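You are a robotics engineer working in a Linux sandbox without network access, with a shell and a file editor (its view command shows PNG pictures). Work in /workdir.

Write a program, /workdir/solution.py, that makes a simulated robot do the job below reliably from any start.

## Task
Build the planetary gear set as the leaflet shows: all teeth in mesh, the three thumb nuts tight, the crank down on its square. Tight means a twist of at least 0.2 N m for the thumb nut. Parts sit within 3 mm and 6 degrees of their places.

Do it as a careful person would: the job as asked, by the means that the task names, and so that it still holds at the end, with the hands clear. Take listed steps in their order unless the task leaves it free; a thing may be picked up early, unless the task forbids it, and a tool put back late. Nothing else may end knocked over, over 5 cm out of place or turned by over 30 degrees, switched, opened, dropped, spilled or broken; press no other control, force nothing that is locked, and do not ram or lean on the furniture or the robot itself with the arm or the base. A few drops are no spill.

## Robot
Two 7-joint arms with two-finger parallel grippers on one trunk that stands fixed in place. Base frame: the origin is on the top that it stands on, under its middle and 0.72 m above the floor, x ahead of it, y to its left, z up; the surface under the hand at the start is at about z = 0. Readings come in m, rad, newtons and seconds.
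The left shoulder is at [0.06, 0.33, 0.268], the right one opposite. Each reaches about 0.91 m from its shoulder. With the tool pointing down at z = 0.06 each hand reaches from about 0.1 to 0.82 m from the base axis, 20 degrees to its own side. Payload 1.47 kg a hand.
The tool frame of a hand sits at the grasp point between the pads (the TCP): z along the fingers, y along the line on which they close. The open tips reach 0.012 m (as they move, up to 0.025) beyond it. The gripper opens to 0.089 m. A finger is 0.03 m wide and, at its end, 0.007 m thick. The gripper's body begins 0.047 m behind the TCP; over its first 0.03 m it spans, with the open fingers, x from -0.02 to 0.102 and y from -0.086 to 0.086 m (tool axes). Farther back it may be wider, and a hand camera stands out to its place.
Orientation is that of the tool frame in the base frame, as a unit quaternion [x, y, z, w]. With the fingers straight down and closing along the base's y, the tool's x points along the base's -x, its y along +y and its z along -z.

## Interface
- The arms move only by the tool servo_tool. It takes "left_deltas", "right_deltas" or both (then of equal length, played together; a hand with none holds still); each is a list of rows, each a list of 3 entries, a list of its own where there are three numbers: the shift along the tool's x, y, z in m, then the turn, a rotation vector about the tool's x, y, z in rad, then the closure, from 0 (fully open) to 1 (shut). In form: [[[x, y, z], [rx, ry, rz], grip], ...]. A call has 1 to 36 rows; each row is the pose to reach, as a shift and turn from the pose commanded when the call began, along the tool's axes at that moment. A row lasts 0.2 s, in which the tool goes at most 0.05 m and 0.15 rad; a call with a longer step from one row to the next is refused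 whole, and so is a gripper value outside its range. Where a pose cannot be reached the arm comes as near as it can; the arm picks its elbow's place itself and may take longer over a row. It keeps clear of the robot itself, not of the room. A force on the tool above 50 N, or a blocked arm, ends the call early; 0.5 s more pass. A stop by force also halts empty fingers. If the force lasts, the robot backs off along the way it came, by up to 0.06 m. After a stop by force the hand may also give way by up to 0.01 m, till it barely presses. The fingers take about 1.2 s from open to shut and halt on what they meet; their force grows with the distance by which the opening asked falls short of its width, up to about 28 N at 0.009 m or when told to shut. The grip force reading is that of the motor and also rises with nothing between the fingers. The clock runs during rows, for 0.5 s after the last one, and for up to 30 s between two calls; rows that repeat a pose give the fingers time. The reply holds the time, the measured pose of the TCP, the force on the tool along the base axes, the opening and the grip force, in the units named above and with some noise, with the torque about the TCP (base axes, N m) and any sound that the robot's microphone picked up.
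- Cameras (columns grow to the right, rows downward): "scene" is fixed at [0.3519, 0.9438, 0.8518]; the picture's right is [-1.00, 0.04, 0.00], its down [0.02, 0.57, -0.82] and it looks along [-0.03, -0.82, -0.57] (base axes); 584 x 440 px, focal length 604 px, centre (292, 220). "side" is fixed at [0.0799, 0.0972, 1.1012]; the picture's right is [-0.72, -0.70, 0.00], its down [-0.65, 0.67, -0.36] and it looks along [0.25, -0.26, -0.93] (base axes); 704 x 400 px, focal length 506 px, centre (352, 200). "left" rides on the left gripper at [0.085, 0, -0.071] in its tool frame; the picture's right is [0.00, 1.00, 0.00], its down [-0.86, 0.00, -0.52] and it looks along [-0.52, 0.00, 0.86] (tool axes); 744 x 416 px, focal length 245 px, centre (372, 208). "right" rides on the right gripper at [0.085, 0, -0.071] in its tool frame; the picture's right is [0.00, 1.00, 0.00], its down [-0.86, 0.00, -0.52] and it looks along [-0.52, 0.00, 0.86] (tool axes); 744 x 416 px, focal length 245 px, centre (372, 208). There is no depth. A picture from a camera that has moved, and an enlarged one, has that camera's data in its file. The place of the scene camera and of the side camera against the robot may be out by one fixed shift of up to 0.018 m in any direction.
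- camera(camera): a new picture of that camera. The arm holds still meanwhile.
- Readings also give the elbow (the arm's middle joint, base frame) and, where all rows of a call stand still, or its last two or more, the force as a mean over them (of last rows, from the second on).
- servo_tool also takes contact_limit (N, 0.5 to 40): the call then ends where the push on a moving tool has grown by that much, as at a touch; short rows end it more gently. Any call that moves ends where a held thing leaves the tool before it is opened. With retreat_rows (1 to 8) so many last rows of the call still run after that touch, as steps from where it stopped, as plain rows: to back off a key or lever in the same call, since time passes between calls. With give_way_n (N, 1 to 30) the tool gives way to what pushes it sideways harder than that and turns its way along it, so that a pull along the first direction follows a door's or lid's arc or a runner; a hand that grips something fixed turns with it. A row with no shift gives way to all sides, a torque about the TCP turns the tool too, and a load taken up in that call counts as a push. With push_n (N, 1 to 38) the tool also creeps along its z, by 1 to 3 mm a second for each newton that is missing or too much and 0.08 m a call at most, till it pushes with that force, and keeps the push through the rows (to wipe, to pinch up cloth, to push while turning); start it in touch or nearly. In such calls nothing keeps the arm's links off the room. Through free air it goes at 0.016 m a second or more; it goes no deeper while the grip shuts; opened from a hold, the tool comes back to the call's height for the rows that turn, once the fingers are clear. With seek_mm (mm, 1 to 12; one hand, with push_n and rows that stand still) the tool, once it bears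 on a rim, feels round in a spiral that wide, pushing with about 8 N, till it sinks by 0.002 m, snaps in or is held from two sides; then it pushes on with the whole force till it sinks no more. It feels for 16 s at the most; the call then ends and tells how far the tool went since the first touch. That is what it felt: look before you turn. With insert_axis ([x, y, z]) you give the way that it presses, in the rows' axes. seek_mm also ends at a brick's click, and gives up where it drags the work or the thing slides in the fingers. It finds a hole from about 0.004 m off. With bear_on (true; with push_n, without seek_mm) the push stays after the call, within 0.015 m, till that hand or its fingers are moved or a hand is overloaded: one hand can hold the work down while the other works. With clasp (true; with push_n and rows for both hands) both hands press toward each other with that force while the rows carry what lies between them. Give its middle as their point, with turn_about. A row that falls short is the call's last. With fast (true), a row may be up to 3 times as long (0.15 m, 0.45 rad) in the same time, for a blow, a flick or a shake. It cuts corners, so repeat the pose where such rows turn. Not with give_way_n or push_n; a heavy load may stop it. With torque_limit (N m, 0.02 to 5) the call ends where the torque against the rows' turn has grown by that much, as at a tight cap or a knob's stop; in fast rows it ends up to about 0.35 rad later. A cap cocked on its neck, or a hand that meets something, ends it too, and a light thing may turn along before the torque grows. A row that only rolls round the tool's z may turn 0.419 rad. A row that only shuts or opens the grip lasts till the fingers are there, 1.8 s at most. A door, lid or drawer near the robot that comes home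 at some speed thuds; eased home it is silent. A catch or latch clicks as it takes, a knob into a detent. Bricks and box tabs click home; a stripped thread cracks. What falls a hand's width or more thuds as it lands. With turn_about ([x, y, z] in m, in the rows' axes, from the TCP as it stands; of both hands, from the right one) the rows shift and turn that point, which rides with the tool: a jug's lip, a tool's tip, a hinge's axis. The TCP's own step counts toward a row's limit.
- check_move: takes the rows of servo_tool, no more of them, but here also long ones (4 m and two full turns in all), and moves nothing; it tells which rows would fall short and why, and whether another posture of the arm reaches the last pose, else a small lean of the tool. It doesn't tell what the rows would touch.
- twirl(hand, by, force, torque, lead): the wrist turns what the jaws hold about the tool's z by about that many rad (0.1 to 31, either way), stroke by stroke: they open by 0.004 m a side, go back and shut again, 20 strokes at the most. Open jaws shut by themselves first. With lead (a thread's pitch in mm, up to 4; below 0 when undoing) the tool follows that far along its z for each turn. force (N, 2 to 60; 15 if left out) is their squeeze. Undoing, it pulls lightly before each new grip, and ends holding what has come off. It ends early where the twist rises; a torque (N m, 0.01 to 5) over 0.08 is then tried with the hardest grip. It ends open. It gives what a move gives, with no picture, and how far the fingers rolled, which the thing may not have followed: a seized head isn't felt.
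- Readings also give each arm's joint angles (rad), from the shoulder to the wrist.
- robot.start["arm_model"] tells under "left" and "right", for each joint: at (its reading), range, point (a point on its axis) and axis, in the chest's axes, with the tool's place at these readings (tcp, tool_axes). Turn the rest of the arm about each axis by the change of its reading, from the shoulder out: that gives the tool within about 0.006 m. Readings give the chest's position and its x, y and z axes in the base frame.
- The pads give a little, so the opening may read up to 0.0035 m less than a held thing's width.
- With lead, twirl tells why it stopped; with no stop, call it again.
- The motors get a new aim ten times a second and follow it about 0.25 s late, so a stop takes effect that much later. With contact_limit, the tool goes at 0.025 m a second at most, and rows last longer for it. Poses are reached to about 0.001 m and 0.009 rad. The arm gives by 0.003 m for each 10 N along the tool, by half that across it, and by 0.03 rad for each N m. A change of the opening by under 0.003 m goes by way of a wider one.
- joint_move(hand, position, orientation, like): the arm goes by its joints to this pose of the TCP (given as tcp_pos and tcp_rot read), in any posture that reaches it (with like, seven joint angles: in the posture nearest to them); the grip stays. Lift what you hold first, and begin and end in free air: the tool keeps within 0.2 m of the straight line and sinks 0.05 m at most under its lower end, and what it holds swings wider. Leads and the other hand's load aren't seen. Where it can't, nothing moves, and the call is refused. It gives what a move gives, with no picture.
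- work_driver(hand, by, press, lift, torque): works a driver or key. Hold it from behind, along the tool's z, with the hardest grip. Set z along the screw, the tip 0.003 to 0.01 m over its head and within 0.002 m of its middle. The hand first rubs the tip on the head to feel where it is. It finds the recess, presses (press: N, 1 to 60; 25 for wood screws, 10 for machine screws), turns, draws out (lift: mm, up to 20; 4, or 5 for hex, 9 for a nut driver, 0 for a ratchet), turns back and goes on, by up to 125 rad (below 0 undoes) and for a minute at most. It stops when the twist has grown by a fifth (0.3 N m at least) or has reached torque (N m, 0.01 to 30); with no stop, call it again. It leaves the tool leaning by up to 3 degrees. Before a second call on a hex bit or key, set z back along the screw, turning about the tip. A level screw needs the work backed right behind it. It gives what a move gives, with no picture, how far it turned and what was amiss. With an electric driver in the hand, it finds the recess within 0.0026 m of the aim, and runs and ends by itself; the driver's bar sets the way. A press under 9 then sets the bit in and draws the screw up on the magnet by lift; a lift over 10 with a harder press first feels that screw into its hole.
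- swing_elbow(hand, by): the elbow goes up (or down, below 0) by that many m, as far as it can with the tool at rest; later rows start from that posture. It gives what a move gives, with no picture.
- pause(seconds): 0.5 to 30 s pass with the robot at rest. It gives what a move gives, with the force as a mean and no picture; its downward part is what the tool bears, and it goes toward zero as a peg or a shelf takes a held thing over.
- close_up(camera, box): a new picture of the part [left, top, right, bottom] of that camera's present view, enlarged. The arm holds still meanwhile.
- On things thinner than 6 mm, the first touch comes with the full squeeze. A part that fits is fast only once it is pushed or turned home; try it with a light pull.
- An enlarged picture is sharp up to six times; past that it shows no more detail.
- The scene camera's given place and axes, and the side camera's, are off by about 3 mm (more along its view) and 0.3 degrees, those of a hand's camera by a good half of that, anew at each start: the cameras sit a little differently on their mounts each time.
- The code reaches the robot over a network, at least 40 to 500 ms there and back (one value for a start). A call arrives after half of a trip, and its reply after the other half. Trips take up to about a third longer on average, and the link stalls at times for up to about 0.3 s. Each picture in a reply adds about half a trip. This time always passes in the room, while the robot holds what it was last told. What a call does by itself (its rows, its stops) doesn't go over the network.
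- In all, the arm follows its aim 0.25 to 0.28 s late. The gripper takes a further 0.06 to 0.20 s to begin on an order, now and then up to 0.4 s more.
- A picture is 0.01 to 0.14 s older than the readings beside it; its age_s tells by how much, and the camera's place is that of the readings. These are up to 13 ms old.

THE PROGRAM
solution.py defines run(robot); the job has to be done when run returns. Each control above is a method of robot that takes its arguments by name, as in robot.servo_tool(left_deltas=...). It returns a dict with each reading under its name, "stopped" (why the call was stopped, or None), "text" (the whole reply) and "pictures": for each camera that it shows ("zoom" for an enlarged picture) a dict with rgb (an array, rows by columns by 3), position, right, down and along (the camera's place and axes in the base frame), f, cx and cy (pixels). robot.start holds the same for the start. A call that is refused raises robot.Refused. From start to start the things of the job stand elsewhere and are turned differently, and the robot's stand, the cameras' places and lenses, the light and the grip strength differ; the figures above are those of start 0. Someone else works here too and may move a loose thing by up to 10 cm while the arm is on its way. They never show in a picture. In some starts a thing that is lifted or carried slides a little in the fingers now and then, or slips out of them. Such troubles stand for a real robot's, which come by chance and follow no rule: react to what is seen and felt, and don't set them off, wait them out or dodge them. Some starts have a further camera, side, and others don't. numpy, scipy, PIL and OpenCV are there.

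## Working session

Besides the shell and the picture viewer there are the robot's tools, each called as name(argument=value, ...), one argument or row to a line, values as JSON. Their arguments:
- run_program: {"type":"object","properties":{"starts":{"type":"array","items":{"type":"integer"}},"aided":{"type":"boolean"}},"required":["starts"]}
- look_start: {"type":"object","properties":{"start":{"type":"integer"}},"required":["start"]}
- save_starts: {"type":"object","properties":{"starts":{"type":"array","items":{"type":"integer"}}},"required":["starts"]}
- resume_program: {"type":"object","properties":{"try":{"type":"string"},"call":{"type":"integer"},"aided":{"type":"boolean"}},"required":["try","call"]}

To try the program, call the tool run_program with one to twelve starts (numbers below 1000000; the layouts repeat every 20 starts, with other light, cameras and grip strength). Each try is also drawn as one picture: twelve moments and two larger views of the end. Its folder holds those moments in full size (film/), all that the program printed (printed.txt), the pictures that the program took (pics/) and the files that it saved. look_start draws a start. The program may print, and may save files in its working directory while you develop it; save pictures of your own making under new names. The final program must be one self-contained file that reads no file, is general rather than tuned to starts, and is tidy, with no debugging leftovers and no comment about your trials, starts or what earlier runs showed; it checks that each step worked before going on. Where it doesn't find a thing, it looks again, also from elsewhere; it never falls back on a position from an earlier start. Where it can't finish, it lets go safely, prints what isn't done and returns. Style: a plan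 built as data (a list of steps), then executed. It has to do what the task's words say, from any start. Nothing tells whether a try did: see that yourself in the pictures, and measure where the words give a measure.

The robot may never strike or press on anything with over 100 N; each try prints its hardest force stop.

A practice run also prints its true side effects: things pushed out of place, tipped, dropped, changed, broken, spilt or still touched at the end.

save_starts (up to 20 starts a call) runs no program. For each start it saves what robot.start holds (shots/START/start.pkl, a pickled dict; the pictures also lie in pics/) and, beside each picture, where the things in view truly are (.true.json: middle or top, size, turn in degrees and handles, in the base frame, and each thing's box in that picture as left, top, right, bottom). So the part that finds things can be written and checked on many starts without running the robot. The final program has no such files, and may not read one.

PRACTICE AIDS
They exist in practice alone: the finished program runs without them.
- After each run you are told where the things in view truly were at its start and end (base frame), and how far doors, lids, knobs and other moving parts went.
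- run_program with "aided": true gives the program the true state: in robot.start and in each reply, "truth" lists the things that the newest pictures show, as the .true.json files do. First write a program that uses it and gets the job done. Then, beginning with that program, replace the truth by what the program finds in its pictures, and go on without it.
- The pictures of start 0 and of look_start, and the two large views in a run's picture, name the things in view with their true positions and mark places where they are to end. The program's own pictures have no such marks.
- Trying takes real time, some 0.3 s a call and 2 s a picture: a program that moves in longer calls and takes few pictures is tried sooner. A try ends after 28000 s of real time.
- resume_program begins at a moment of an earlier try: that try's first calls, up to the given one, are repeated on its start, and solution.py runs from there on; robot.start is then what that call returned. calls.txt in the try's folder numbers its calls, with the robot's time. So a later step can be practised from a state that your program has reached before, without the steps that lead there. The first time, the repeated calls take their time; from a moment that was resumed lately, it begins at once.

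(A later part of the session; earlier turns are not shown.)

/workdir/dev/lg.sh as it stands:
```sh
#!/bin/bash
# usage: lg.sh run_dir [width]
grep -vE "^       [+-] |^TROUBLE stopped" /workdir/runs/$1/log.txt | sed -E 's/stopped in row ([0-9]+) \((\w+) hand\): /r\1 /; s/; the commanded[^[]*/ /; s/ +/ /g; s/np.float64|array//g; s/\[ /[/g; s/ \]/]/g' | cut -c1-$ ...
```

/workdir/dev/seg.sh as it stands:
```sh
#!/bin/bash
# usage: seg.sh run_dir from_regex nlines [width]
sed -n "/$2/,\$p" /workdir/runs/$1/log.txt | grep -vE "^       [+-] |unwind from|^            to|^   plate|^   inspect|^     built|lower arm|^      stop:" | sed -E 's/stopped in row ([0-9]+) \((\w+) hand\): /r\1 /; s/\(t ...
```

run_program(
  starts=[207,215,0,1,2,3,4,5],
  aided=true,
)

```text
start 207: the program ran to its end; ended at 694 s after 436 calls; force stops 0; side effects: none; picture: runs/021_start207/film.png
truly, at the start (base frame, m): flanged bush middle [0.241, -0.054, 0.018], turned 159.0 degrees; flanged bush middle [0.236, 0.238, 0.018], turned 124.0 degrees; flanged bush middle [0.28, -0.171, 0.018], turned 149.0 degrees; flanged bush middle [0.158, -0.085, 0.018], turned 151.0 degrees; sun gear middle [0.371, -0.281, 0.033], turned 146.0 degrees; planet gear middle [0.229, -0.273, 0.016], turned 81.0 degrees; planet gear middle [0.134, -0.217, 0.016], turned 125.0 degrees; planet gear middle [0.411, -0.522, 0.016], turned -176.0 degrees; ring gear middle [0.421, 0.101, 0.012], turned 9.0 degrees; gear bridge middle [0.511, -0.319, 0.008], turned -60.0 degrees; crank middle [0.69, -0.442, 0.025], turned -140.0 degrees; thumb nut middle [0.265, 0.027, 0.011], turned -71.0 degrees; thumb nut middle [0.299, -0.313, 0.011], turned -147.0 degrees; thumb nut middle [0.384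, -0.4, 0.011], turned -40.0 degrees; gear set leaflet middle [0.67, -0.16, 0.133], turned -90.0 degrees; lower arm middle [0.311, -0.809, 0.067], turned -90.0 degrees
truly, at the end (base frame, m): flanged bush middle [0.382, -0.099, 0.028], turned -125.0 degrees; flanged bush middle [0.382, -0.182, 0.028], turned -70.0 degrees; flanged bush middle [0.454, -0.14, 0.028], turned 173.0 degrees; flanged bush middle [0.406, -0.14, 0.028], turned 26.0 degrees; sun gear middle [0.371, -0.281, 0.033], turned 146.0 degrees; planet gear middle [0.229, -0.273, 0.016], turned 81.0 degrees; planet gear middle [0.134, -0.217, 0.016], turned 125.0 degrees; planet gear middle [0.411, -0.522, 0.016], turned -176.0 degrees; ring gear middle [0.421, 0.101, 0.012], turned 9.0 degrees; gear bridge middle [0.511, -0.319, 0.008], turned -60.0 degrees; crank middle [0.69, -0.442, 0.025], turned -140.0 degrees; thumb nut middle [0.265, 0.027, 0.011], turned -71.0 degrees; thumb nut middle [0.299, -0.313, 0.011], turned -147.0 degrees; thumb nut middle [0.384, -0.4, 0.011], turned -40.0 degrees; lower arm middle [0.311, -0.809, 0.067], turned -90.0 degrees; arm turret middle [0.186, -0.801, 0.028], turned -90.0 degrees
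bush on the middle pin: dropped
bush on the middle pin: the bush did not come down on the mat
bush on stud 1: stopped in row 1 (left hand): the held thing left the tool; the commanded pose is now the measured one
bush on stud 2: dropped
bush on stud 3: dropped
The gear set is built.

start 215: the program ran to its end; ended at 1055 s after 558 calls; force stops 0; side effects: none; picture: runs/021_start215/film.png
truly, at the start (base frame, m): flanged bush middle [0.162, 0.248, 0.018], turned -69.0 degrees; flanged bush middle [0.179, -0.056, 0.018], turned 110.0 degrees; flanged bush middle [0.485, 0.079, 0.018], turned -20.0 degrees; flanged bush middle [0.332, 0.373, 0.018], turned 94.0 degrees; sun gear middle [0.253, -0.373, 0.033], turned 158.0 degrees; planet gear middle [0.255, -0.161, 0.016], turned 176.0 degrees; planet gear middle [0.194, -0.251, 0.016], turned 74.0 degrees; planet gear middle [0.373, -0.314, 0.016], turned 78.0 degrees; ring gear middle [0.336, 0.241, 0.012], turned -93.0 degrees; gear bridge middle [0.461, -0.169, 0.008], turned -60.0 degrees; crank middle [0.524, -0.319, 0.025], turned 63.0 degrees; thumb nut middle [0.11, -0.056, 0.011], turned -105.0 degrees; thumb nut middle [0.351, -0.163, 0.011], turned 146.0 degrees; thumb nut middle [0.197, 0.044, 0.011], turned -157.0 degrees; gear set leaflet middle [0.615, 0.01, 0.133], turned -90.0 degrees
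truly, at the end (base frame, m): flanged bush middle [0.332, -0.031, 0.028], turned -170.0 degrees; flanged bush middle [0.405, 0.01, 0.028], turned 128.0 degrees; flanged bush middle [0.332, 0.051, 0.028], turned -171.0 degrees; flanged bush middle [0.356, 0.01, 0.028], turned -52.0 degrees; sun gear middle [0.253, -0.373, 0.033], turned 158.0 degrees; planet gear middle [0.255, -0.161, 0.016], turned 176.0 degrees; planet gear middle [0.194, -0.251, 0.016], turned 74.0 degrees; planet gear middle [0.373, -0.314, 0.016], turned 78.0 degrees; ring gear middle [0.336, 0.241, 0.012], turned -93.0 degrees; gear bridge middle [0.461, -0.169, 0.008], turned -60.0 degrees; crank middle [0.524, -0.319, 0.025], turned 63.0 degrees; thumb nut middle [0.11, -0.056, 0.011], turned -105.0 degrees; thumb nut middle [0.351, -0.163, 0.011], turned 146.0 degrees; thumb nut middle [0.197, 0.044, 0.011], turned -157.0 degrees; lower arm middle [0.261, -0.659, 0.067], turned -90.0 degrees; arm turret middle [0.136, -0.651, 0.028], turned -90.0 degrees
bush on the middle pin: dropped
bush on stud 1: dropped
bush on stud 1: the bush is no longer there
bush on stud 1: the bush is no longer there
bush on stud 2: dropped
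bush on stud 3: dropped
The gear set is built.

start 0: the program ran to its end; ended at 991 s after 624 calls; force stops 0; side effects: none; picture: runs/021_start0/film.png
truly, at the start (base frame, m): flanged bush middle [0.315, 0.0, 0.018], turned -146.0 degrees; flanged bush middle [0.267, 0.155, 0.018], turned 23.0 degrees; flanged bush middle [0.284, 0.046, 0.018], turned 19.0 degrees; flanged bush middle [0.13, -0.012, 0.018], turned 174.0 degrees; sun gear middle [0.581, -0.516, 0.033], turned -31.0 degrees; planet gear middle [0.135, -0.089, 0.016], turned 38.0 degrees; planet gear middle [0.414, -0.49, 0.016], turned 174.0 degrees; planet gear middle [0.34, -0.41, 0.016], turned -79.0 degrees; ring gear middle [0.445, 0.065, 0.012], turned -87.0 degrees; gear bridge middle [0.455, -0.35, 0.008], turned -65.0 degrees; crank middle [0.264, -0.507, 0.025], turned -95.0 degrees; thumb nut middle [0.212, -0.063, 0.011], turned -12.0 degrees; thumb nut middle [0.533, -0.109, 0.011], turned -12.0 degrees; thumb nut middle [0.345, -0.305, 0.011], turned 81.0 degrees; gear set leaflet middle [0.665, -0.14, 0.133], turned -90.0 degrees; lower arm middle [0.311, -0.809, 0.067], turned -90.0 degrees
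truly, at the end (base frame, m): flanged bush middle [0.406, -0.14, 0.028], turned -53.0 degrees; flanged bush middle [0.454, -0.14, 0.028], turned 38.0 degrees; flanged bush middle [0.383, -0.099, 0.028], turned 28.0 degrees; flanged bush middle [0.382, -0.181, 0.028], turned 132.0 degrees; sun gear middle [0.581, -0.516, 0.033], turned -31.0 degrees; planet gear middle [0.135, -0.089, 0.016], turned 38.0 degrees; planet gear middle [0.414, -0.49, 0.016], turned 174.0 degrees; planet gear middle [0.34, -0.41, 0.016], turned -79.0 degrees; ring gear middle [0.445, 0.065, 0.012], turned -87.0 degrees; gear bridge middle [0.455, -0.35, 0.008], turned -65.0 degrees; crank middle [0.264, -0.507, 0.025], turned -95.0 degrees; thumb nut middle [0.212, -0.063, 0.011], turned -12.0 degrees; thumb nut middle [0.533, -0.109, 0.011], turned -12.0 degrees; thumb nut middle [0.345, -0.305, 0.011], turned 81.0 degrees; gear set leaflet middle [0.665, -0.14, 0.133], turned -90.0 degrees
bush on the middle pin: dropped
bush on stud 1: dropped
bush on stud 2: dropped
bush on stud 3: there is no clear way
bush on stud 3: dropped
The gear set is built.

start 1: the program ran to its end; ended at 1524 s after 894 calls; force stops 0; side effects: none; picture: runs/021_start1/film.png
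truly, at the start (base frame, m): flanged bush middle [0.11, 0.002, 0.018], turned 127.0 degrees; flanged bush middle [0.211, 0.145, 0.018], turned 56.0 degrees; flanged bush middle [0.156, -0.087, 0.018], turned 165.0 degrees; flanged bush middle [0.228, 0.231, 0.018], turned 18.0 degrees; sun gear middle [0.329, -0.409, 0.033], turned 116.0 degrees; planet gear middle [0.42, -0.419, 0.016], turned 66.0 degrees; planet gear middle [0.136, -0.182, 0.016], turned 18.0 degrees; planet gear middle [0.18, -0.396, 0.016], turned -5.0 degrees; ring gear middle [0.421, 0.11, 0.012], turned 104.0 degrees; gear bridge middle [0.441, -0.275, 0.008], turned 45.0 degrees; crank middle [0.532, -0.517, 0.025], turned -6.0 degrees; thumb nut middle [0.329, -0.287, 0.011], turned -130.0 degrees; thumb nut middle [0.206, -0.064, 0.011], turned -89.0 degrees; thumb nut middle [0.159, -0.033, 0.011], turned 91.0 degrees; scrap tray middle [0.391, 0.335, 0.018], turned -90.0 degrees; gear set leaflet middle [0.654, -0.118, 0.133], turned -93.0 degrees
truly, at the end (base frame, m): flanged bush middle [0.454, -0.14, 0.028], turned 51.0 degrees; flanged bush middle [0.382, -0.098, 0.028], turned 112.0 degrees; flanged bush middle [0.406, -0.14, 0.028], turned -108.0 degrees; flanged bush middle [0.382, -0.182, 0.028], turned -54.0 degrees; sun gear middle [0.329, -0.409, 0.033], turned 116.0 degrees; planet gear middle [0.42, -0.419, 0.016], turned 66.0 degrees; planet gear middle [0.136, -0.182, 0.016], turned 18.0 degrees; planet gear middle [0.18, -0.396, 0.016], turned -5.0 degrees; ring gear middle [0.421, 0.11, 0.012], turned 104.0 degrees; gear bridge middle [0.441, -0.275, 0.008], turned 45.0 degrees; crank middle [0.532, -0.517, 0.025], turned -6.0 degrees; thumb nut middle [0.329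, -0.287, 0.011], turned -130.0 degrees; thumb nut middle [0.217, -0.04, 0.013], turned -18.0 degrees; thumb nut middle [0.159, -0.033, 0.011], turned 91.0 degrees; lower arm middle [0.311, -0.809, 0.067], turned -90.0 degrees; arm turret middle [0.186, -0.801, 0.028], turned -90.0 degrees
bush on the middle pin: dropped
bush on stud 1: dropped
bush on stud 1: stopped in row 1 (right hand): the held thing left the tool; the commanded pose is now the measured one
bush on stud 2: dropped
bush on stud 3: dropped
bush on stud 3: the bush is no longer there
bush on stud 3: the bush is no longer there
The gear set is built.

start 2: the program ran to its end; ended at 795 s after 494 calls; force stops 0; side effects: none; picture: runs/021_start2/film.png
truly, at the start (base frame, m): flanged bush middle [0.156, 0.22, 0.018], turned 152.0 degrees; flanged bush middle [0.218, 0.016, 0.018], turned -146.0 degrees; flanged bush middle [0.313, -0.188, 0.018], turned 167.0 degrees; flanged bush middle [0.313, 0.374, 0.018], turned -66.0 degrees; sun gear middle [0.142, -0.138, 0.033], turned -6.0 degrees; planet gear middle [0.265, -0.375, 0.016], turned 69.0 degrees; planet gear middle [0.399, -0.127, 0.016], turned -142.0 degrees; planet gear middle [0.357, -0.287, 0.016], turned 81.0 degrees; ring gear middle [0.399, 0.217, 0.012], turned -103.0 degrees; gear bridge middle [0.188, -0.257, 0.008], turned -93.0 degrees; crank middle [0.358, -0.408, 0.025], turned -93.0 degrees; thumb nut middle [0.162, 0.122, 0.011], turned 73.0 degrees; thumb nut middle [0.266, -0.136, 0.011], turned -34.0 degrees; thumb nut middle [0.475, -0.118, 0.011], turned -90.0 degrees; gear set leaflet middle [0.621, -0.004, 0.133], turned -91.0 degrees; scrap tray middle [0.341, 0.485, 0.018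], turned -90.0 degrees
truly, at the end (base frame, m): flanged bush middle [0.332, -0.032, 0.028], turned -59.0 degrees; flanged bush middle [0.356, 0.011, 0.028], turned -172.0 degrees; flanged bush middle [0.404, 0.01, 0.028], turned 126.0 degrees; flanged bush middle [0.333, 0.052, 0.028], turned 120.0 degrees; sun gear middle [0.142, -0.138, 0.033], turned -6.0 degrees; planet gear middle [0.265, -0.375, 0.016], turned 69.0 degrees; planet gear middle [0.399, -0.127, 0.016], turned -142.0 degrees; planet gear middle [0.352, -0.292, 0.016], turned 71.0 degrees; ring gear middle [0.399, 0.217, 0.012], turned -103.0 degrees; gear bridge middle [0.188, -0.257, 0.008], turned -93.0 degrees; crank middle [0.358, -0.408, 0.025], turned -93.0 degrees; thumb nut middle [0.162, 0.122, 0.011], turned 73.0 degrees; thumb nut middle [0.266, -0.136, 0.011], turned -34.0 degrees; thumb nut middle [0.475, -0.118, 0.011], turned -90.0 degrees; gear set leaflet middle [0.621, -0.004, 0.133], turned -91.0 degrees
bush on the middle pin: dropped
bush on stud 1: dropped
bush on stud 2: dropped
bush on stud 3: dropped
The gear set is built.

start 3: the program ran to its end; ended at 778 s after 491 calls; force stops 0; side effects: none; picture: runs/021_start3/film.png
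truly, at the start (base frame, m): flanged bush middle [0.34, 0.303, 0.018], turned -116.0 degrees; flanged bush middle [0.535, 0.017, 0.018], turned -74.0 degrees; flanged bush middle [0.282, 0.066, 0.018], turned -99.0 degrees; flanged bush middle [0.299, 0.125, 0.018], turned 92.0 degrees; sun gear middle [0.311, -0.242, 0.033], turned -105.0 degrees; planet gear middle [0.368, -0.446, 0.016], turned 109.0 degrees; planet gear middle [0.192, 0.127, 0.016], turned -82.0 degrees; planet gear middle [0.652, -0.32, 0.016], turned -101.0 degrees; ring gear middle [0.446, 0.173, 0.012], turned -82.0 degrees; gear bridge middle [0.44, -0.259, 0.008], turned -44.0 degrees; crank middle [0.132, -0.228, 0.025], turned 172.0 degrees; thumb nut middle [0.181, 0.05, 0.011], turned 78.0 degrees; thumb nut middle [0.269, -0.037, 0.011], turned 144.0 degrees; thumb nut middle [0.178, -0.111, 0.011], turned 109.0 degrees; scrap tray middle [0.391, 0.435, 0.018], turned -90.0 degrees; gear set leaflet middle [0.668, -0.042, 0.133], turned -90.0 degrees
truly, at the end (base frame, m): flanged bush middle [0.382, 0.002, 0.028], turned -27.0 degrees; flanged bush middle [0.454, -0.04, 0.028], turned 114.0 degrees; flanged bush middle [0.406, -0.04, 0.028], turned -84.0 degrees; flanged bush middle [0.382, -0.082, 0.028], turned 47.0 degrees; sun gear middle [0.311, -0.242, 0.033], turned -105.0 degrees; planet gear middle [0.368, -0.446, 0.016], turned 109.0 degrees; planet gear middle [0.192, 0.127, 0.016], turned -82.0 degrees; planet gear middle [0.652, -0.32, 0.016], turned -101.0 degrees; ring gear middle [0.446, 0.173, 0.012], turned -82.0 degrees; gear bridge middle [0.44, -0.259, 0.008], turned -44.0 degrees; crank middle [0.132, -0.228, 0.025], turned 172.0 degrees; thumb nut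 middle [0.181, 0.05, 0.011], turned 78.0 degrees; thumb nut middle [0.269, -0.037, 0.011], turned 144.0 degrees; thumb nut middle [0.178, -0.111, 0.011], turned 109.0 degrees; lower arm middle [0.311, -0.709, 0.067], turned -90.0 degrees; arm turret middle [0.186, -0.701, 0.028], turned -90.0 degrees
bush on the middle pin: dropped
bush on stud 1: dropped
bush on stud 2: dropped
bush on stud 3: dropped
The gear set is built.

start 4: the program ran to its end; ended at 1130 s after 630 calls; force stops 0; side effects: none; picture: runs/021_start4/film.png
truly, at the start (base frame, m): flanged bush middle [0.246, -0.159, 0.018], turned 153.0 degrees; flanged bush middle [0.262, -0.09, 0.018], turned 15.0 degrees; flanged bush middle [0.183, -0.028, 0.018], turned -27.0 degrees; flanged bush middle [0.172, -0.236, 0.018], turned -66.0 degrees; sun gear middle [0.237, -0.319, 0.033], turned 102.0 degrees; planet gear middle [0.327, -0.405, 0.016], turned -99.0 degrees; planet gear middle [0.352, -0.292, 0.016], turned 51.0 degrees; planet gear middle [0.478, -0.527, 0.016], turned -38.0 degrees; ring gear middle [0.425, 0.12, 0.012], turned 15.0 degrees; gear bridge middle [0.481, -0.32, 0.008], turned -52.0 degrees; crank middle [0.443, -0.421, 0.025], turned 4.0 degrees; thumb nut middle [0.238, 0.064, 0.011], turned 21.0 degrees; thumb nut middle [0.269, -0.208, 0.011], turned 152.0 degrees; thumb nut middle [0.144, -0.187, 0.011], turned -131.0 degrees; gear set leaflet middle [0.673, -0.142, 0.133], turned -90.0 degrees
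truly, at the end (base frame, m): flanged bush middle [0.454, -0.141, 0.028], turned -36.0 degrees; flanged bush middle [0.382, -0.181, 0.028], turned 22.0 degrees; flanged bush middle [0.382, -0.098, 0.028], turned 22.0 degrees; flanged bush middle [0.406, -0.14, 0.028], turned -35.0 degrees; sun gear middle [0.237, -0.319, 0.033], turned 102.0 degrees; planet gear middle [0.327, -0.405, 0.016], turned -99.0 degrees; planet gear middle [0.352, -0.292, 0.016], turned 51.0 degrees; planet gear middle [0.478, -0.527, 0.016], turned -38.0 degrees; ring gear middle [0.425, 0.12, 0.012], turned 15.0 degrees; gear bridge middle [0.481, -0.32, 0.008], turned -52.0 degrees; crank middle [0.443, -0.421, 0.025], turned 4.0 degrees; thumb nut middle [0.238, 0.064, 0.011], turned 21.0 degrees; thumb nut middle [0.269, -0.208, 0.011], turned 152.0 degrees; thumb nut middle [0.144, -0.187, 0.011], turned -131.0 degrees; lower arm middle [0.311, -0.809, 0.067], turned -90.0 degrees; arm turret middle [0.186, -0.801, 0.028], turned -90.0 degrees
bush on the middle pin: dropped
bush on stud 1: dropped
bush on stud 2: dropped
bush on stud 3: stopped in row 15 (right hand): the held thing left the tool; the commanded pose is now the measured one
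bush on stud 3: stopped in row 2 (right hand): the held thing left the tool; the commanded pose is now the measured one
The gear set is built.

start 5: the program ran to its end; ended at 2423 s after 1408 calls; force stops 0; side effects: none; picture: runs/021_start5/film.png
truly, at the start (base frame, m): flanged bush middle [0.22, 0.234, 0.018], turned -19.0 degrees; flanged bush middle [0.241, -0.122, 0.018], turned 60.0 degrees; flanged bush middle [0.27, 0.246, 0.018], turned 51.0 degrees; flanged bush middle [0.273, -0.053, 0.018], turned -52.0 degrees; sun gear middle [0.257, -0.306, 0.033], turned -132.0 degrees; planet gear middle [0.422, -0.535, 0.016], turned -40.0 degrees; planet gear middle [0.147, -0.105, 0.016], turned -27.0 degrees; planet gear middle [0.385, -0.428, 0.016], turned -179.0 degrees; ring gear middle [0.429, 0.052, 0.012], turned 20.0 degrees; gear bridge middle [0.405, -0.307, 0.008], turned 88.0 degrees; crank middle [0.532, -0.486, 0.025], turned -171.0 degrees; thumb nut middle [0.284, 0.009, 0.011], turned 151.0 degrees; thumb nut middle [0.127, 0.106, 0.011], turned 67.0 degrees; thumb nut middle [0.215, 0.02, 0.011], turned -124.0 degrees; scrap tray middle [0.391, 0.335, 0.018], turned -90.0 degrees; gear set leaflet middle [0.665, -0.14, 0.133], turned -90.0 degrees
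truly, at the end (base frame, m): flanged bush middle [0.382, -0.099, 0.028], turned 22.0 degrees; flanged bush middle [0.382, -0.182, 0.028], turned -161.0 degrees; flanged bush middle [0.454, -0.14, 0.028], turned 5.0 degrees; flanged bush middle [0.406, -0.139, 0.028], turned -112.0 degrees; sun gear middle [0.257, -0.306, 0.033], turned -132.0 degrees; planet gear middle [0.422, -0.535, 0.016], turned -40.0 degrees; planet gear middle [0.147, -0.105, 0.016], turned -27.0 degrees; planet gear middle [0.385, -0.428, 0.016], turned -179.0 degrees; ring gear middle [0.429, 0.052, 0.012], turned 20.0 degrees; gear bridge middle [0.402, -0.305, 0.008], turned 86.0 degrees; crank middle [0.532, -0.486, 0.025], turned -171.0 degrees; thumb nut middle [0.284, 0.009, 0.011], turned 151.0 degrees; thumb nut middle [0.127, 0.106, 0.011], turned 67.0 degrees; thumb nut middle [0.215, 0.02, 0.011], turned -124.0 degrees; lower arm middle [0.311, -0.809, 0.067], turned -90.0 degrees; arm turret middle [0.186, -0.801, 0.028], turned -90.0 degrees
bush on the middle pin: dropped
bush on stud 1: dropped
bush on stud 2: dropped
bush on stud 3: no bush was found
bush on stud 3: no bush was found
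bush on stud 3: stopped in row 8 (right hand): the force on the tool changed by as much as was asked; the commanded pose now lies on the row's line, as far along as the tool got
bush on stud 3: dropped
bush on stud 3: the bush is no longer there
bush on stud 3: the bush is no longer there
The gear set is built.
```

```bash
cd /workdir; grep -c LEANT runs/021*/log.txt | tr '\n' ' '; ./py - <<'E'
import numpy as np,glob
R=[]
for f in glob.glob('runs/021*/elbow.txt'):
    for l in open(f):
        p=l.split(); R.append([f.split('/')[1][9:],float(p[0]),p[1]]+[float(x) for x in p[2:]])
A=np.array([r[3:] for r in R])
for lo in np.arange(0,0.7,0.1):
    m=(A[:,0]>=lo)&(A[:,0]<lo+.1)
    if m.any(): print(round(lo,1),m.sum(),np.percentile(A[m,6],[0,1,10,50]).round(3))
for k in np.argsort(A[:,6])[:400:20]: print(R[k])
E
dev/seg.sh 021_start215 "STEP bush on stud 1" 32 170 | grep -v "^ check" | tail -24
```

```text
runs/021_start0/log.txt:2 runs/021_start1/log.txt:0 runs/021_start2/log.txt:0 runs/021_start207/log.txt:0 runs/021_start215/log.txt:0 runs/021_start3/log.txt:0 runs/021_start4/log.txt:0 runs/021_start5/log.txt:0 0.0 2328 [0.118 0.386 0.479 0.548]
0.1 73 [0.361 0.362 0.394 0.471]
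0.2 109 [0.371 0.379 0.419 0.517]
0.3 64 [0.42  0.426 0.518 0.548]
0.4 74 [0.362 0.363 0.417 0.531]
0.5 33 [0.409 0.409 0.409 0.562]
['0', 792.6, 'right', 0.034, 63.3, 0.072, 0.147, 0.3117, -0.3951, 0.1185, 2.712, -2.021, -2.03, 2.972, -0.058, -1.656, -1.925]
['4', 536.0, 'right', 0.002, 0.3, 0.036, 0.515, 0.074, -0.0512, 0.3754, 1.681, 1.101, -0.953, 1.33, -2.232, -1.168, 2.471]
['4', 531.0, 'right', 0.001, 0.2, 0.065, 0.513, 0.0708, -0.0555, 0.3885, 1.695, 1.054, -0.979, 1.328, -2.258, -1.21, 2.487]
['3', 430.2, 'left', 0.169, 45.8, 0.038, 0.611, 0.2075, 0.1165, 0.4078, 0.845, 0.944, 0.682, 1.463, -0.565, 1.766, 0.108]
['5', 72.5, 'left', 0.492, 34.6, 0.133, 0.662, 0.2443, 0.1454, 0.4135, 0.691, 0.899, 0.466, 1.241, 0.227, 0.747, -1.185]
['207', 246.4, 'left', 0.006, 0.5, 0.082, 0.583, 0.0502, 0.0763, 0.4234, 1.791, 0.942, -1.136, 1.674, 0.923, 1.154, 0.394]
['1', 201.0, 'left', 0.014, 20.3, 0.041, 0.647, 0.2114, 0.1329, 0.4302, 0.911, 0.815, 0.068, 1.367, -0.063, 1.314, 0.005]
['4', 243.2, 'left', 0.001, 0.2, 0.035, 0.523, 0.2775, 0.2256, 0.4416, 0.251, 0.848, 1.077, 1.958, -0.946, 0.951, 0.506]
['207', 256.1, 'left', 0.011, 0.8, 0.151, 0.581, 0.0495, 0.0942, 0.4494, 1.822, 0.843, -1.215, 1.63, 0.817, 1.255, 0.447]
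['0', 410.8, 'left', 0.022, 6.1, 0.104, 0.641, 0.1863, 0.136, 0.4541, 1.077, 0.721, -0.3, 1.384, 0.234, 1.176, 0.215]
['0', 445.0, 'left', 0.015, 3.8, 0.085, 0.633, 0.1869, 0.1387, 0.4577, 1.037, 0.709, -0.23, 1.454, 0.188, 1.065, 0.237]
['4', 501.7, 'right', 0.185, 20.2, 0.03, 0.6, 0.1795, -0.1389, 0.4618, 0.97, 0.682, 0.18, 1.655, 0.089, 1.108, 0.534]
['4', 502.6, 'right', 0.181, 19.8, 0.03, 0.6, 0.1754, -0.1399, 0.4649, 0.976, 0.681, 0.176, 1.658, 0.087, 1.1, 0.546]
['215', 876.8, 'left', 0.279, 34.5, 0.039, 0.579, 0.1891, 0.1549, 0.4697, 0.878, 0.648, 0.209, 1.731, 0.183, 1.299, 0.454]
['3', 449.7, 'left', 0.011, 0.6, 0.127, 0.539, 0.273, 0.3299, 0.4726, -0.234, 0.731, 1.206, 1.857, -0.778, 1.119, 0.747]
['4', 235.4, 'left', 0.002, 0.2, 0.105, 0.519, 0.2613, 0.2525, 0.4747, 0.154, 0.737, 1.225, 1.957, -0.815, 1.056, 0.438]
['2', 724.8, 'right', 0.001, 0.1, 0.032, 0.571, 0.1615, -0.1436, 0.4774, 1.021, 0.616, 0.272, 1.808, -0.23, 0.745, 0.37]
['4', 669.8, 'left', 0.002, 0.2, 0.161, 0.277, 0.0009, 0.5287, 0.4803, 1.093, -0.894, -0.84, 2.74, -0.677, 1.189, 0.581]
['1', 638.5, 'right', 0.044, 34.4, 0.053, 0.562, 0.1998, -0.1741, 0.4835, 0.735, 0.609, 0.44, 1.791, -0.255, 1.412, 0.106]
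['1', 482.8, 'left', 0.01, 0.6, 0.126, 0.612, 0.1924, 0.1793, 0.485, 0.829, 0.576, 0.058, 1.543, -0.047, 1.019, 0.384]
 located bush [358.7 -35.1 7.9 0.0 -0.2 -45.2] 0.2 0.8 696 2.525
 stock []
 TRUTH flanged bush [358. -35. 28.] 0 115.0
 approach left [358.6 -35.2 43.3 0.0 -0. 179.8] 1.9 13.9 18 [0]
 seen [358.5 -34.6 7.9 0.0 -0.2 -44.9] 0.4 []
TROUBLE the bush is no longer there 357.6 [358. -36.8 105. 0.2 0.2 179.5] 88.7
 stock ['bush']
 located bush [358.6 -35.2 8.1 -0.0 -0.2 -168.8] 0.2 0.7 699 2.485
 stock []
 TRUTH flanged bush [358. -35. 28.] 0 115.0
 approach left [358.5 -35.1 43.5 -0.0 0. 161.1] 1.9 13.9 18 [0]
 seen [358.6 -35.5 8.1 -0.0 -0.2 -169.1] 0.4 []
TROUBLE the bush is no longer there 463.0 [358.6 -34.9 104.6 0.0 0.1 160.8] 88.7
 stock ['bush']
 located bush [358.6 -35.2 7.9 -0.0 -0.4 2.2] 0.4 0.7 701 2.487
 stock []
 TRUTH flanged bush [358. -35. 28.] 0 115.0
 approach left [358.4 -35.2 43.4 0.2 -0.1 137.2] 1.8 13.9 18 [0]
 seen [359.0 -35.2 7.9 -0.0 -0.4 2.1] 0.5 []
 close [358.4 -34.6 7.9 -0.0 -0.4 0.4] [-0.6 0.5 -30.3] 0.9 231
 gripped [-0.1 0.3 0.1 -0.1 0.3 -0.3] 13.3 [0.4, -0.1, -0.5] 21.2
 in hand [-0.6 -0.0 1.3] [-0.1 -0.3 -0.0] 0.8 117
 down [-0. 0.1 37.9] [-0.3, 0.0, -0.7] [-0.02, 0.01, 0.0] 13.3
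 worked None [48.2 -0.2 9.1 0.1 0.2 15.1]
```

```bash
cd /workdir && dev/lg.sh 021_start0 230 | sed -n '/STEP bush on stud 3/,$p' | head -24; awk '$1>765 && $1<830' runs/021_start0/elbow.txt; echo; awk '$1>500 && $1<545' runs/021_start4/elbow.txt
```

```text
STEP bush on stud 3 736.1
 approach right [266.01 -129.3 30.07 -13.07 -15.21 -40.67] 4.9 13.9 18 [0]
 seen [291.32 -151.26 10.39 -63.51 -73.62 138.19] 0.775 [(([291., -151., -65., -73.]), (0.36))]
 close [291.26 -151.1 10.39 -63.27 -73.82 138.38] [-0.1 0.12 3.26] 0.855 272
 gripped [-0.13 -0.03 0.18 -0.3 -0.12 0.61] 13.9 [-0.4, -0.4, -0.3] 28.1
 in hand [-1.18 -0.43 1.37] [-0.23 -0.15 0.71] 0.869 109
 set down [262.23 57.57 3.85 -12.11 7.07 58.95] [254.9 44.3 36.7 54.76 -31.52 -120.13] 1.109 13.9
 LEANT]
the right forearm leant on something, up to 11 N
chest position: [0.0, -0.0003, 0.2678]
chest axes: [[1.0, 0.0, 0.0001], [0.0, 1.0, -0.0002], [-0.0001, 0.0002, 1.0]] [0.3138, -0.3767, 0.1186]
 check: 14 right hand would fall short: row 1, 2, 3, 8, 9, 10, 11, 12, ... (row 1: joint 2, 6 at its end (1 is at the shoulder); short by 0.021 m and 0.0 rad; another posture of the arm reaches the last pose)
 check: 20 right hand would fall short: row 1, 2, 3, 13, 14, 15, 16, 17 ... (row 1: joint 2, 6 at its end (1 is at the shoulder); short by 0.021 m and 0.0 rad; another posture of the arm reaches the last pose)
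 check: 20 right hand would fall short: row 1, 2, 3, 14, 15, 16, 17, 18 ... (row 1: joint 2, 6 at its end (1 is at the shoulder); short by 0.021 m and 0.0 rad; another posture of the arm reaches the last pose)
 check: 19 right hand would fall short: row 1, 2, 3, 13, 14, 15, 16, 17 ... (row 1: joint 2, 6 at its end (1 is at the shoulder); short by 0.018 m and 0.087 rad; another posture of the arm reaches the last pose)
 check: 14 right hand would fall short: row 1, 2, 3, 8, 9, 10, 11, 12, ... (row 1: joint 2, 6 at its end (1 is at the shoulder); short by 0.021 m and 0.0 rad; another posture of the arm reaches the last pose)
 check: 20 right hand would fall short: row 1, 2, 3, 13, 14, 15, 16, 17 ... (row 1: joint 2, 6 at its end (1 is at the shoulder); short by 0.021 m and 0.0 rad; another posture of the arm reaches the last pose)
 check: 20 right hand would fall short: row 1, 2, 3, 14, 15, 16, 17, 18 ... (row 1: joint 2, 6 at its end (1 is at the shoulder); short by 0.021 m and 0.0 rad; another posture of the arm reaches the last pose)
 check: 19 right hand would fall short: row 1, 2, 3, 13, 14, 15, 16, 17 ... (row 1: joint 2, 6 at its end (1 is at the shoulder); short by 0.018 m and 0.087 rad; another posture of the arm reaches the last pose)
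 check: 14 right hand would fall short: row 1, 2, 3, 8, 9, 10, 11, 12, ... (row 1: joint 2, 6 at its end (1 is at the shoulder); short by 0.021 m and 0.0 rad; another posture of the arm reaches the last pose)
 check: 20 right hand would fall short: row 1, 2, 3, 13, 14, 15, 16, 17 ... (row 1: joint 2, 6 at its end (1 is at the shoulder); short by 0.021 m and 0.0 rad; another posture of the arm reaches the last pose)
 check: 20 right hand would fall short: row 1, 2, 3, 14, 15, 16, 17, 18 ... (row 1: joint 2, 6 at its end (1 is at the shoulder); short by 0.021 m and 0.0 rad; another posture of the arm reaches the last pose)
 check: 19 right hand would fall short: row 1, 2, 3, 13, 14, 15, 16, 17 ... (row 1: joint 2, 6 at its end (1 is at the shoulder); short by 0.018 m and 0.087 rad; another posture of the arm reaches the last pose)
 check: 15 right hand would fall short: row 1, 2, 3, 9, 10, 11, 12, 13, ... (row 1: joint 2, 6 at its end (1 is at the shoulder); short by 0.021 m and 0.0 rad; another posture of the arm reaches the last pose)
766.7 right 0.080 63.2 0.037 0.200 0.3543 -0.311 0.2277 3.061 -1.611 -2.124 2.756 -0.052 -1.597 -1.374
768.0 right 0.077 63.2 0.037 0.200 0.3554 -0.3091 0.2292 3.058 -1.609 -2.124 2.756 -0.054 -1.593 -1.374
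769.5 right 0.099 63.2 0.057 0.164 0.3138 -0.3767 0.1186 2.78 -2.025 -2.042 2.892 -0.098 -1.66 -1.897
788.6 right 0.078 63.1 0.059 0.156 0.312 -0.3841 0.1228 2.759 -2.007 -2.058 2.922 -0.096 -1.658 -1.89
790.5 right 0.046 63.6 0.069 0.156 0.3132 -0.3834 0.1227 2.738 -2.016 -2.023 2.939 -0.063 -1.649 -1.916
792.6 right 0.034 63.3 0.072 0.147 0.3117 -0.3951 0.1185 2.712 -2.021 -2.03 2.972 -0.058 -1.656 -1.925
794.6 right 0.001 63.7 0.082 0.146 0.3105 -0.3981 0.1202 2.698 -2.019 -1.988 2.991 -0.016 -1.655 -1.937
796.4 right 0.001 63.7 0.082 0.146 0.3105 -0.3981 0.1202 2.698 -2.019 -1.988 2.991 -0.016 -1.655 -1.937
797.7 right 0.024 63.7 0.085 0.138 0.31 -0.4058 0.1209 2.665 -2.016 -1.997 3.025 -0.009 -1.653 -1.951
803.6 right 0.004 0.3 0.350 0.379 0.2248 -0.3973 0.5056 2.459 -0.63 -1.51 1.51 2.51 -1.651 -2.541
810.5 right 0.004 0.3 0.350 0.380 0.0127 -0.3443 0.561 0.305 -0.332 -0.003 2.026 -0.005 1.445 0.002
813.4 right 0.006 0.4 0.349 0.330 -0.0514 -0.3951 0.5369 0.346 -0.593 -0.492 2.154 -0.26 1.527 -1.637
816.8 right 0.001 0.2 0.350 0.346 -0.0075 -0.373 0.5528 0.531 -0.447 -0.063 2.119 -0.026 1.473 -1.091
819.6 right 0.001 0.2 0.349 0.533 0.1328 -0.2481 0.5449 0.744 0.204 0.236 1.447 -0.045 1.501 -0.59
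826.9 right 0.007 0.4 0.376 0.469 0.069 -0.375 0.5608 -0.515 -0.023 -0.777 1.634 -0.01 1.525 -0.993

500.8 right 0.181 20.3 0.032 0.604 0.1817 -0.1393 0.4635 0.974 0.691 0.176 1.632 0.084 1.127 0.539
501.7 right 0.185 20.2 0.030 0.600 0.1795 -0.1389 0.4618 0.97 0.682 0.18 1.655 0.089 1.108 0.534
502.6 right 0.181 19.8 0.030 0.600 0.1754 -0.1399 0.4649 0.976 0.681 0.176 1.658 0.087 1.1 0.546
504.0 right 0.181 19.8 0.030 0.599 0.1754 -0.1399 0.4649 0.976 0.681 0.176 1.658 0.087 1.1 0.546
505.3 right 0.178 19.8 0.068 0.611 0.1764 -0.1474 0.4717 0.967 0.653 0.178 1.583 0.084 1.204 0.55
513.7 right 0.257 63.0 0.102 0.288 0.0854 -0.2358 0.549 1.347 0.15 -0.073 2.519 -2.81 0.639 2.988
519.5 right 0.253 63.0 0.032 0.286 0.1058 -0.1794 0.5219 1.279 0.372 0.005 2.503 -2.857 0.841 3.058
520.7 right 0.252 63.0 0.032 0.285 0.1058 -0.1794 0.5219 1.279 0.37 0.005 2.506 -2.857 0.843 3.058
522.0 right 0.292 63.0 0.050 0.252 0.0951 -0.2157 0.5399 1.288 0.243 0.026 2.635 -2.82 0.848 3.044
525.7 right 0.001 0.2 0.107 0.523 0.0805 -0.0565 0.3867 1.667 1.054 -1.035 1.213 -2.26 -1.323 2.517
528.5 right 0.001 0.2 0.107 0.522 0.079 -0.0597 0.3883 1.667 1.054 -1.035 1.216 -2.26 -1.321 2.517
531.0 right 0.001 0.2 0.065 0.513 0.0708 -0.0555 0.3885 1.695 1.054 -0.979 1.328 -2.258 -1.21 2.487
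533.6 right 0.002 0.3 0.035 0.514 0.0726 -0.0552 0.3743 1.682 1.1 -0.955 1.34 -2.232 -1.164 2.475
534.5 right 0.002 0.3 0.036 0.515 0.0734 -0.0514 0.3724 1.681 1.101 -0.953 1.33 -2.232 -1.168 2.471
536.0 right 0.002 0.3 0.036 0.515 0.074 -0.0512 0.3754 1.681 1.101 -0.953 1.33 -2.232 -1.168 2.471
537.2 right 0.002 0.3 0.075 0.515 0.0723 -0.0576 0.3851 1.691 1.052 -0.993 1.307 -2.265 -1.237 2.492
541.2 right 0.001 0.2 0.125 0.438 0.1848 -0.1313 0.4535 1.218 0.834 -1.213 1.744 -2.299 -1.192 2.377
543.5 right 0.007 0.6 0.124 0.441 0.1849 -0.1309 0.4502 1.206 0.845 -1.211 1.73 -2.3 -1.197 2.375
544.9 right 0.007 0.6 0.107 0.442 0.191 -0.1313 0.4434 1.194 0.866 -1.185 1.745 -2.276 -1.166 2.361
```

```bash
cd /workdir && dev/seg.sh 021_start5 "STEP bush on stud 3" 100 150 | grep -v "^ check" | cut -c1-140
```

```text
STEP bush on stud 3 826.6
TROUBLE no bush was found 826.6 [383.8 -100.1 149.9 -0.3 0.4 -89.8] 85.8
 stock ['bush']
 located bush [404.5 -315.6 20.8 -61.6 56.1 -22.4] 83.3 0.5 417 1.757
 stock ['bush']
 guess bush [430.4 -297.9 11.8 29.5 -57.8 135.0] 2.005
 located bush [403.3 -315.8 22.4 -62.3 66.2 -29.1] 90.9 0.7 713 2.745
 stock ['bridge']
 stock ['bridge']
 located bridge [418.4 -300.5 0.0 -0.1 -0.0 55.5] 0.1 0.7 938 1.088
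 stock ['bush']
 guess bush [403.0 -316.6 21.2 -63.3 65.3 -86.7] 5.287
 located bush [403.3 -315.8 22.0 -61.8 65.7 144.3] 90.2 0.7 706 2.765
 stock ['bush']
 guess bush [273.0 342.2 11.6 -54.2 -87.4 -137.0] 2.511
 located bush [286.6 354.4 41.0 -46.8 -87.4 112.6] 99.1 0.1 679 1.965
 TRUTH flanged bush [416. -303. 23.] 90 -47.0
TROUBLE no bush was found 1029.4 [307.7 301.5 160.7 0.1 0.3 -0.4] 89.0
 stock ['bush']
 located bush [403.8 -315.2 19.8 -58.7 58.1 -164.1] 82.6 0.5 414 1.741
 stock ['bush']
 guess bush [426.6 -289.0 15.9 57.0 -53.7 -44.2] 2.005
 located bush [403.0 -315.8 21.8 -62.2 66.3 95.1] 90.9 0.7 706 2.726
 stock ['bridge']
 stock ['bridge']
 located bridge [427.8 -132.2 43.2 49.8 -28.3 121.4] 57.3 0.0 1354 0.619
 guess bridge [95.2 -331.7 22.2 -41.4 141.1 -159.3] 3.836
 guess bridge [739.3 187.6 81.7 -3.6 33.7 11.4] 2.049
 guess bridge [89. 285.8 26. -39.3 -25.2 63.0] 1.849
 TRUTH flanged bush [416. -303. 23.] 90 -47.0
 approach right [425.4 -294.6 42.4 -23.8 24.7 -137.] 2.1 13.9 18 [1]
 seen [402.6 -316.7 21.8 -62.4 66.1 95.3] 0.7 []
 close [402.2 -317.0 21.8 -62.7 65.8 95.5] [-0.4 -0.2 4.9] 0.9 277
TROUBLE r8 the force on the tool changed by as much as was asked [425.3 -294.9 44.9 -24.2 24.8 -136.3] 31.7
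 stock ['bush']
 located bush [402.7 -315.5 22.7 -61.9 65.9 80.7] 90.4 0.7 378 1.677
 stock ['bridge']
 guess bridge [418.1 -300.2 5. 8.3 -2.1 57.0] 1.938
 located bridge [418.2 -300.8 0.0 -0.0 -0.1 55.6] 0.1 0.7 1552 1.534
 stock ['bridge']
 guess bridge [737.3 194.9 84.1 0.1 39.0 -121.3] 2.155
 guess bridge [393.8 -108.7 55.1 1.2 -94.8 102.8] 1.156
 located bridge [510.1 -276.1 84.6 -87.3 86.0 34.4] 122.6 0.1 349 0.8
 stock ['bridge']
 located bridge [403.6 -137.8 23.8 -48.9 140.9 -25.0] 149.2 0.0 1224 0.657
 guess bridge [418.1 -301.1 2.1 2.3 0.3 176.0] 4.858
 located bridge [418.3 -300.4 0.0 -0.0 -0.1 175.6] 0.1 0.6 1554 2.401
 stock ['bridge']
 guess bridge [93.7 -334.0 23.6 -19.5 148.0 -170.5] 3.853
 guess bridge [46.5 297.0 35.3 79.2 -36.3 -169.3] 2.553
 TRUTH flanged bush [416. -303. 23.] 90 -47.0
 approach right [430.6 -289.2 42.5 -29.3 31.3 43.2] 4.1 13.9 18 [0]
```

```bash
cd /workdir && ./py - <<'E'
import numpy as np,glob,pickle
s=pickle.load(open('shots/0/start.pkl','rb')); m=s['arm_model']['right']
print(np.round(m['range'],2).tolist()); print(np.round(m['point'],3).tolist(), m['tcp'], m['at'])
from scipy.spatial.transform import Rotation as Ro
def fk(name,q):
    m=s['arm_model'][name]; T=np.eye(4)
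    for p,a,q0,qq in zip(m['point'],m['axis'],m['at'],q):
        R=Ro.from_rotvec(np.array(a)*(qq-q0)).as_matrix(); S=np.eye(4); S[:3,:3]=R; S[:3,3]=p-R@p; T=T@S
    return T[:3,:3]@m['tcp']+T[:3,3]+s['chest position'], T[:3,:3]@np.array(m['tool_axes'])[2]
for f in sorted(glob.glob('runs/021*/elbow.txt')):
    last=-99
    for l in open(f):
        p=l.split(); v=[float(x) for x in p[2:]]
        if v[1]>40 and v[2]<0.05 and float(p[0])>last+15:
            last=float(p[0]); t,z=fk(p[1],v[7:]); sh=np.array([0.06,0.33 if p[1]=='left' else -0.33]); w=t-0.25*z; u=(w[:2]-sh)/np.linalg.norm(w[:2]-sh)
            print(f[14:-10],p[0],p[1][0],'out %.2f sway %.2f reach %.2f elbowz %.2f'%(z[:2]@u,v[0],v[3],v[6]),np.round(v[7:],1))
E
```

```text
[[-3.05, 3.05], [-2.02, 2.06], [-3.05, 3.05], [-0.05, 3.16], [-3.05, 3.05], [-1.66, 3.11], [-3.05, 3.05]]
[[0.06, -0.33, 0.0], [0.06, -0.33, 0.0], [0.008, -0.217, 0.265], [0.051, -0.241, 0.284], [0.345, -0.431, 0.303], [0.345, -0.431, 0.303], [0.407, -0.476, 0.206]] [0.4069, -0.4757, 0.0565] [-1.13499, -0.43755, 0.59289, 2.10644, 0.24225, 1.40988, 2.51484]
0 241.5 r out 0.87 sway 0.22 reach 0.20 elbowz 0.54 [-0.   0.3  0.2  2.8 -2.9  1.   3.1]
0 699.9 r out 0.80 sway 0.34 reach 0.22 elbowz 0.54 [ 1.3  0.2  0.   2.7 -2.8  0.9  3.1]
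0 766.7 r out 0.89 sway 0.08 reach 0.20 elbowz 0.23 [ 3.1 -1.6 -2.1  2.8 -0.1 -1.6 -1.4]
1 219.0 l out 0.85 sway 0.26 reach 0.29 elbowz 0.40 [ 2.   1.  -0.6  2.6  0.2 -1.2  0.6]
1 657.4 r out 0.83 sway 0.26 reach 0.21 elbowz 0.40 [ 0.8  0.9  0.5  2.7  0.2 -1.6 -0.3]
1 1474.8 l out 0.87 sway 0.23 reach 0.24 elbowz 0.41 [ 1.   0.9  0.3  2.6  0.2 -1.5 -0.2]
2 233.7 l out 0.89 sway 0.12 reach 0.35 elbowz 0.38 [ 1.8  1.1 -0.7  2.3  0.  -1.1  0.7]
2 737.4 r out 0.71 sway 0.33 reach 0.31 elbowz 0.53 [ 1.4  0.3 -0.1  2.4 -2.6  0.5  2.9]
2 756.6 r out -0.70 sway 0.18 reach 0.64 elbowz 0.40 [ 1.1  0.9  0.3  1.3 -0.4  1.8 -0.1]
207 202.6 l out 0.78 sway 0.43 reach 0.25 elbowz 0.54 [ 0.5  0.3 -0.4  2.7  2.7  0.9 -2.9]
207 220.1 l out 0.77 sway 0.41 reach 0.26 elbowz 0.54 [ 0.   0.3  0.1  2.6  2.7  0.8 -3. ]
207 495.7 r out 0.78 sway 0.43 reach 0.25 elbowz 0.36 [-2.3 -1.1  2.4  2.7  0.3 -1.1  0.9]
215 808.0 l out 0.84 sway 0.31 reach 0.21 elbowz 0.54 [ 0.7  0.3  0.5  2.8 -2.8  1.   2.9]
3 236.3 l out 0.85 sway 0.15 reach 0.29 elbowz 0.40 [ 2.1  1.  -0.8  2.6 -0.  -1.2  0.8]
3 409.4 l out 0.61 sway 0.49 reach 0.29 elbowz 0.54 [ 0.7  0.2  0.3  2.5  2.4  0.5 -2.9]
3 430.2 l out -0.70 sway 0.17 reach 0.61 elbowz 0.41 [ 0.8  0.9  0.7  1.5 -0.6  1.8  0.1]
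4 519.5 r out 0.85 sway 0.25 reach 0.29 elbowz 0.52 [ 1.3  0.4  0.   2.5 -2.9  0.8  3.1]
4 799.0 r out 0.85 sway 0.27 reach 0.28 elbowz 0.52 [ 1.1  0.4  0.2  2.5 -2.8  0.9  3. ]
4 1020.3 r out 0.85 sway 0.27 reach 0.28 elbowz 0.42 [ 1.7  0.9 -0.3  2.5  0.3 -1.3  0.3]
5 1536.4 r out -0.62 sway 0.29 reach 0.52 elbowz 0.50 [ 0.2  0.5  0.1  2.  -0.3  1.4  2.9]
5 1559.5 r out -0.62 sway 0.28 reach 0.64 elbowz 0.38 [ 0.4  1.1  0.8  1.3 -0.3  1.6  0.7]
```

```bash
cd /workdir && for r in 021_start5 021_start1; do echo $r; dev/lg.sh $r 150 | grep -B4 "TROUBLE the bush is no longer" | grep -v "stock\|^--"; done; dev/lg.sh 021_start207 150 | grep -B9 -A10 "did not come down" | grep -v "^ check"
```

```text
021_start5
 unwind from [0.271, -0.326, 0.028, 2.025, 0.009, 1.447, -0.009]
 to [0.269, -0.326, 0.026, 2.021, 0.009, 1.45, -0.01] [423.3 217.2 349.9 0.03 0.23 162.75]
 approach right [206.39 45.76 30.97 -19.15 -5.96 -72.72] 4.091 13.9 18 [1]
 seen [216.25 15.48 0. 0. 0. -0.] 0.292 [(([225., -8., 0., 0.]), (0.24)), (([217., 14., 0., 0.]), (0.19))]
TROUBLE the bush is no longer there 1841.2 [196.7 70.8 103. -19.21 -6.34 -72.48] 32.0
 unwind from [0.944, -0.389, -0.515, 2.019, -0.183, 1.47, 0.176]
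 to [0.307, -0.333, -0.005, 2.028, -0.005, 1.443, 0.005] [422.9 -217.8 349.9 -0.08 -0.24 -162.86]
 approach left [204.06 -5.53 30.97 18.04 -8.75 64.12] 4.114 13.9 18 [1]
 seen [214.54 16.15 11.54 88.86 -41.32 -114.94] 0.196 [(([226., 44., 0., 0.]), (0.24))]
TROUBLE the bush is no longer there 2109.4 [193.7 -30.7 104.6 17.77 -8.84 64.12] 32.5
021_start1
 TRUTH flanged bush [110. 185. 9.] 98 101.0
 TRUTH thumb nut [217. -40. 13.] 90 -18.0
 approach right [222.64 -48.05 32.54 13.33 14.99 139.83] 1.239 13.9 18 [1]
 seen [207.65 -35.29 4.25 34.47 38.6 11.38] 0.34 []
TROUBLE the bush is no longer there 945.2 [243.7 -67. 105.5 13.32 14.63 139.85] 31.4
 TRUTH flanged bush [110. 185. 9.] 98 101.0
 TRUTH thumb nut [217. -40. 13.] 90 -18.0
 approach right [232.2 -51.51 56.72 -32.63 -14.93 -46.44] 8.924 22 18 [2]
 seen [237.9 -61.67 43.4 -81. -120.05 67.81] 0.008 []
TROUBLE the bush is no longer there 1164.4 [214. -11.6 116.6 -32.4 -15. -46.4] 39.4
 gripped [0.43 -0.37 -0.62 0.08 -0.34 -0.35] 21.8 [-0.3, -0.6, 0.3] 27.4
 in hand [-0.86 0.16 1.14] [-0.01 0.85 -0.01] 0.938 227
 set down [311.95 9.08 11.81 48.13 84.78 -39.58] [303. 14.5 29.6 -0.19 0.17 150.09] 0.53 21.8
 approach left [338.63 -6.18 31.4 17.19 29.77 150.] 3.592 13.9 18 [1]
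 seen [312.77 8.89 11.54 48.6 85.1 -29.73] 0.741 [(([313., 9., 49., 85.]), (0.34)), (([210., 272., 78., 59.]), (0.24))]
 close [313.18 8.42 11.54 48.32 85.26 -29.54] [0.43 -0.42 3.26] 0.928 276
 gripped [-0.06 -0.6 -0.08 -0.07 0.06 0.09] 14.0 [0.8, 0.7, 0.4] 28.0
 in hand [-0.57 0.01 0.34] [-0.02 0.55 -0.23] 0.893 135
 set down [525.67 199.42 18.42 0.2 0.21 -30.34] [505.3 211.3 45.7 -31.66 -54.3 149.97] 18.432 14.0
TROUBLE the bush did not come down on the mat 202.6 [505.3 211.3 45.7 -31.66 -54.3 149.97] 14.0
 in hand [0.89 0.24 -1.34] [0.31 0.56 0.83] 0.92 135
 set down [524.62 199.66 11.46 0.76 2.34 -30.31] [504.8 211.7 41.2 -30.25 -52.02 149.71] 10.983 14.0
 approach left [525.35 199.43 35.36 0. 0. 180.] 0.167 13.9 18 [0]
 seen [525.8 200.02 0. 0. 0. 0.] 0.805 [(([526., 200., 0., 0.]), (0.42)), (([247., -210., -73., 65.]), (0.23))]
 close [525.8 200.53 0. 0. 0. -0.01] [0. 0.5 -0.12] 0.98 270
 gripped [-0.5 -0.17 0.04 0.11 0.11 -0.34] 13.4 [-0.4, -0.1, -0.2] 27.8
 in hand [-0.68 0.29 0.13] [0.1 -0.34 0.07] 0.928 120
 plate [0.25 -0.09 0.73 -1.06] 0.849 577 [406.55 -140.72 0.73 0. 0. 0.07]
 down [0.51 0.4 -0.19] [1.2, 0.7, 0.5] [0.01, 0.01, 0.01] 13.4
 plate [0.36 -0.04 -0.13 -0.51] 0.757 548 [406.91 -140.76 0.6 0. 0. 0.04]
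```

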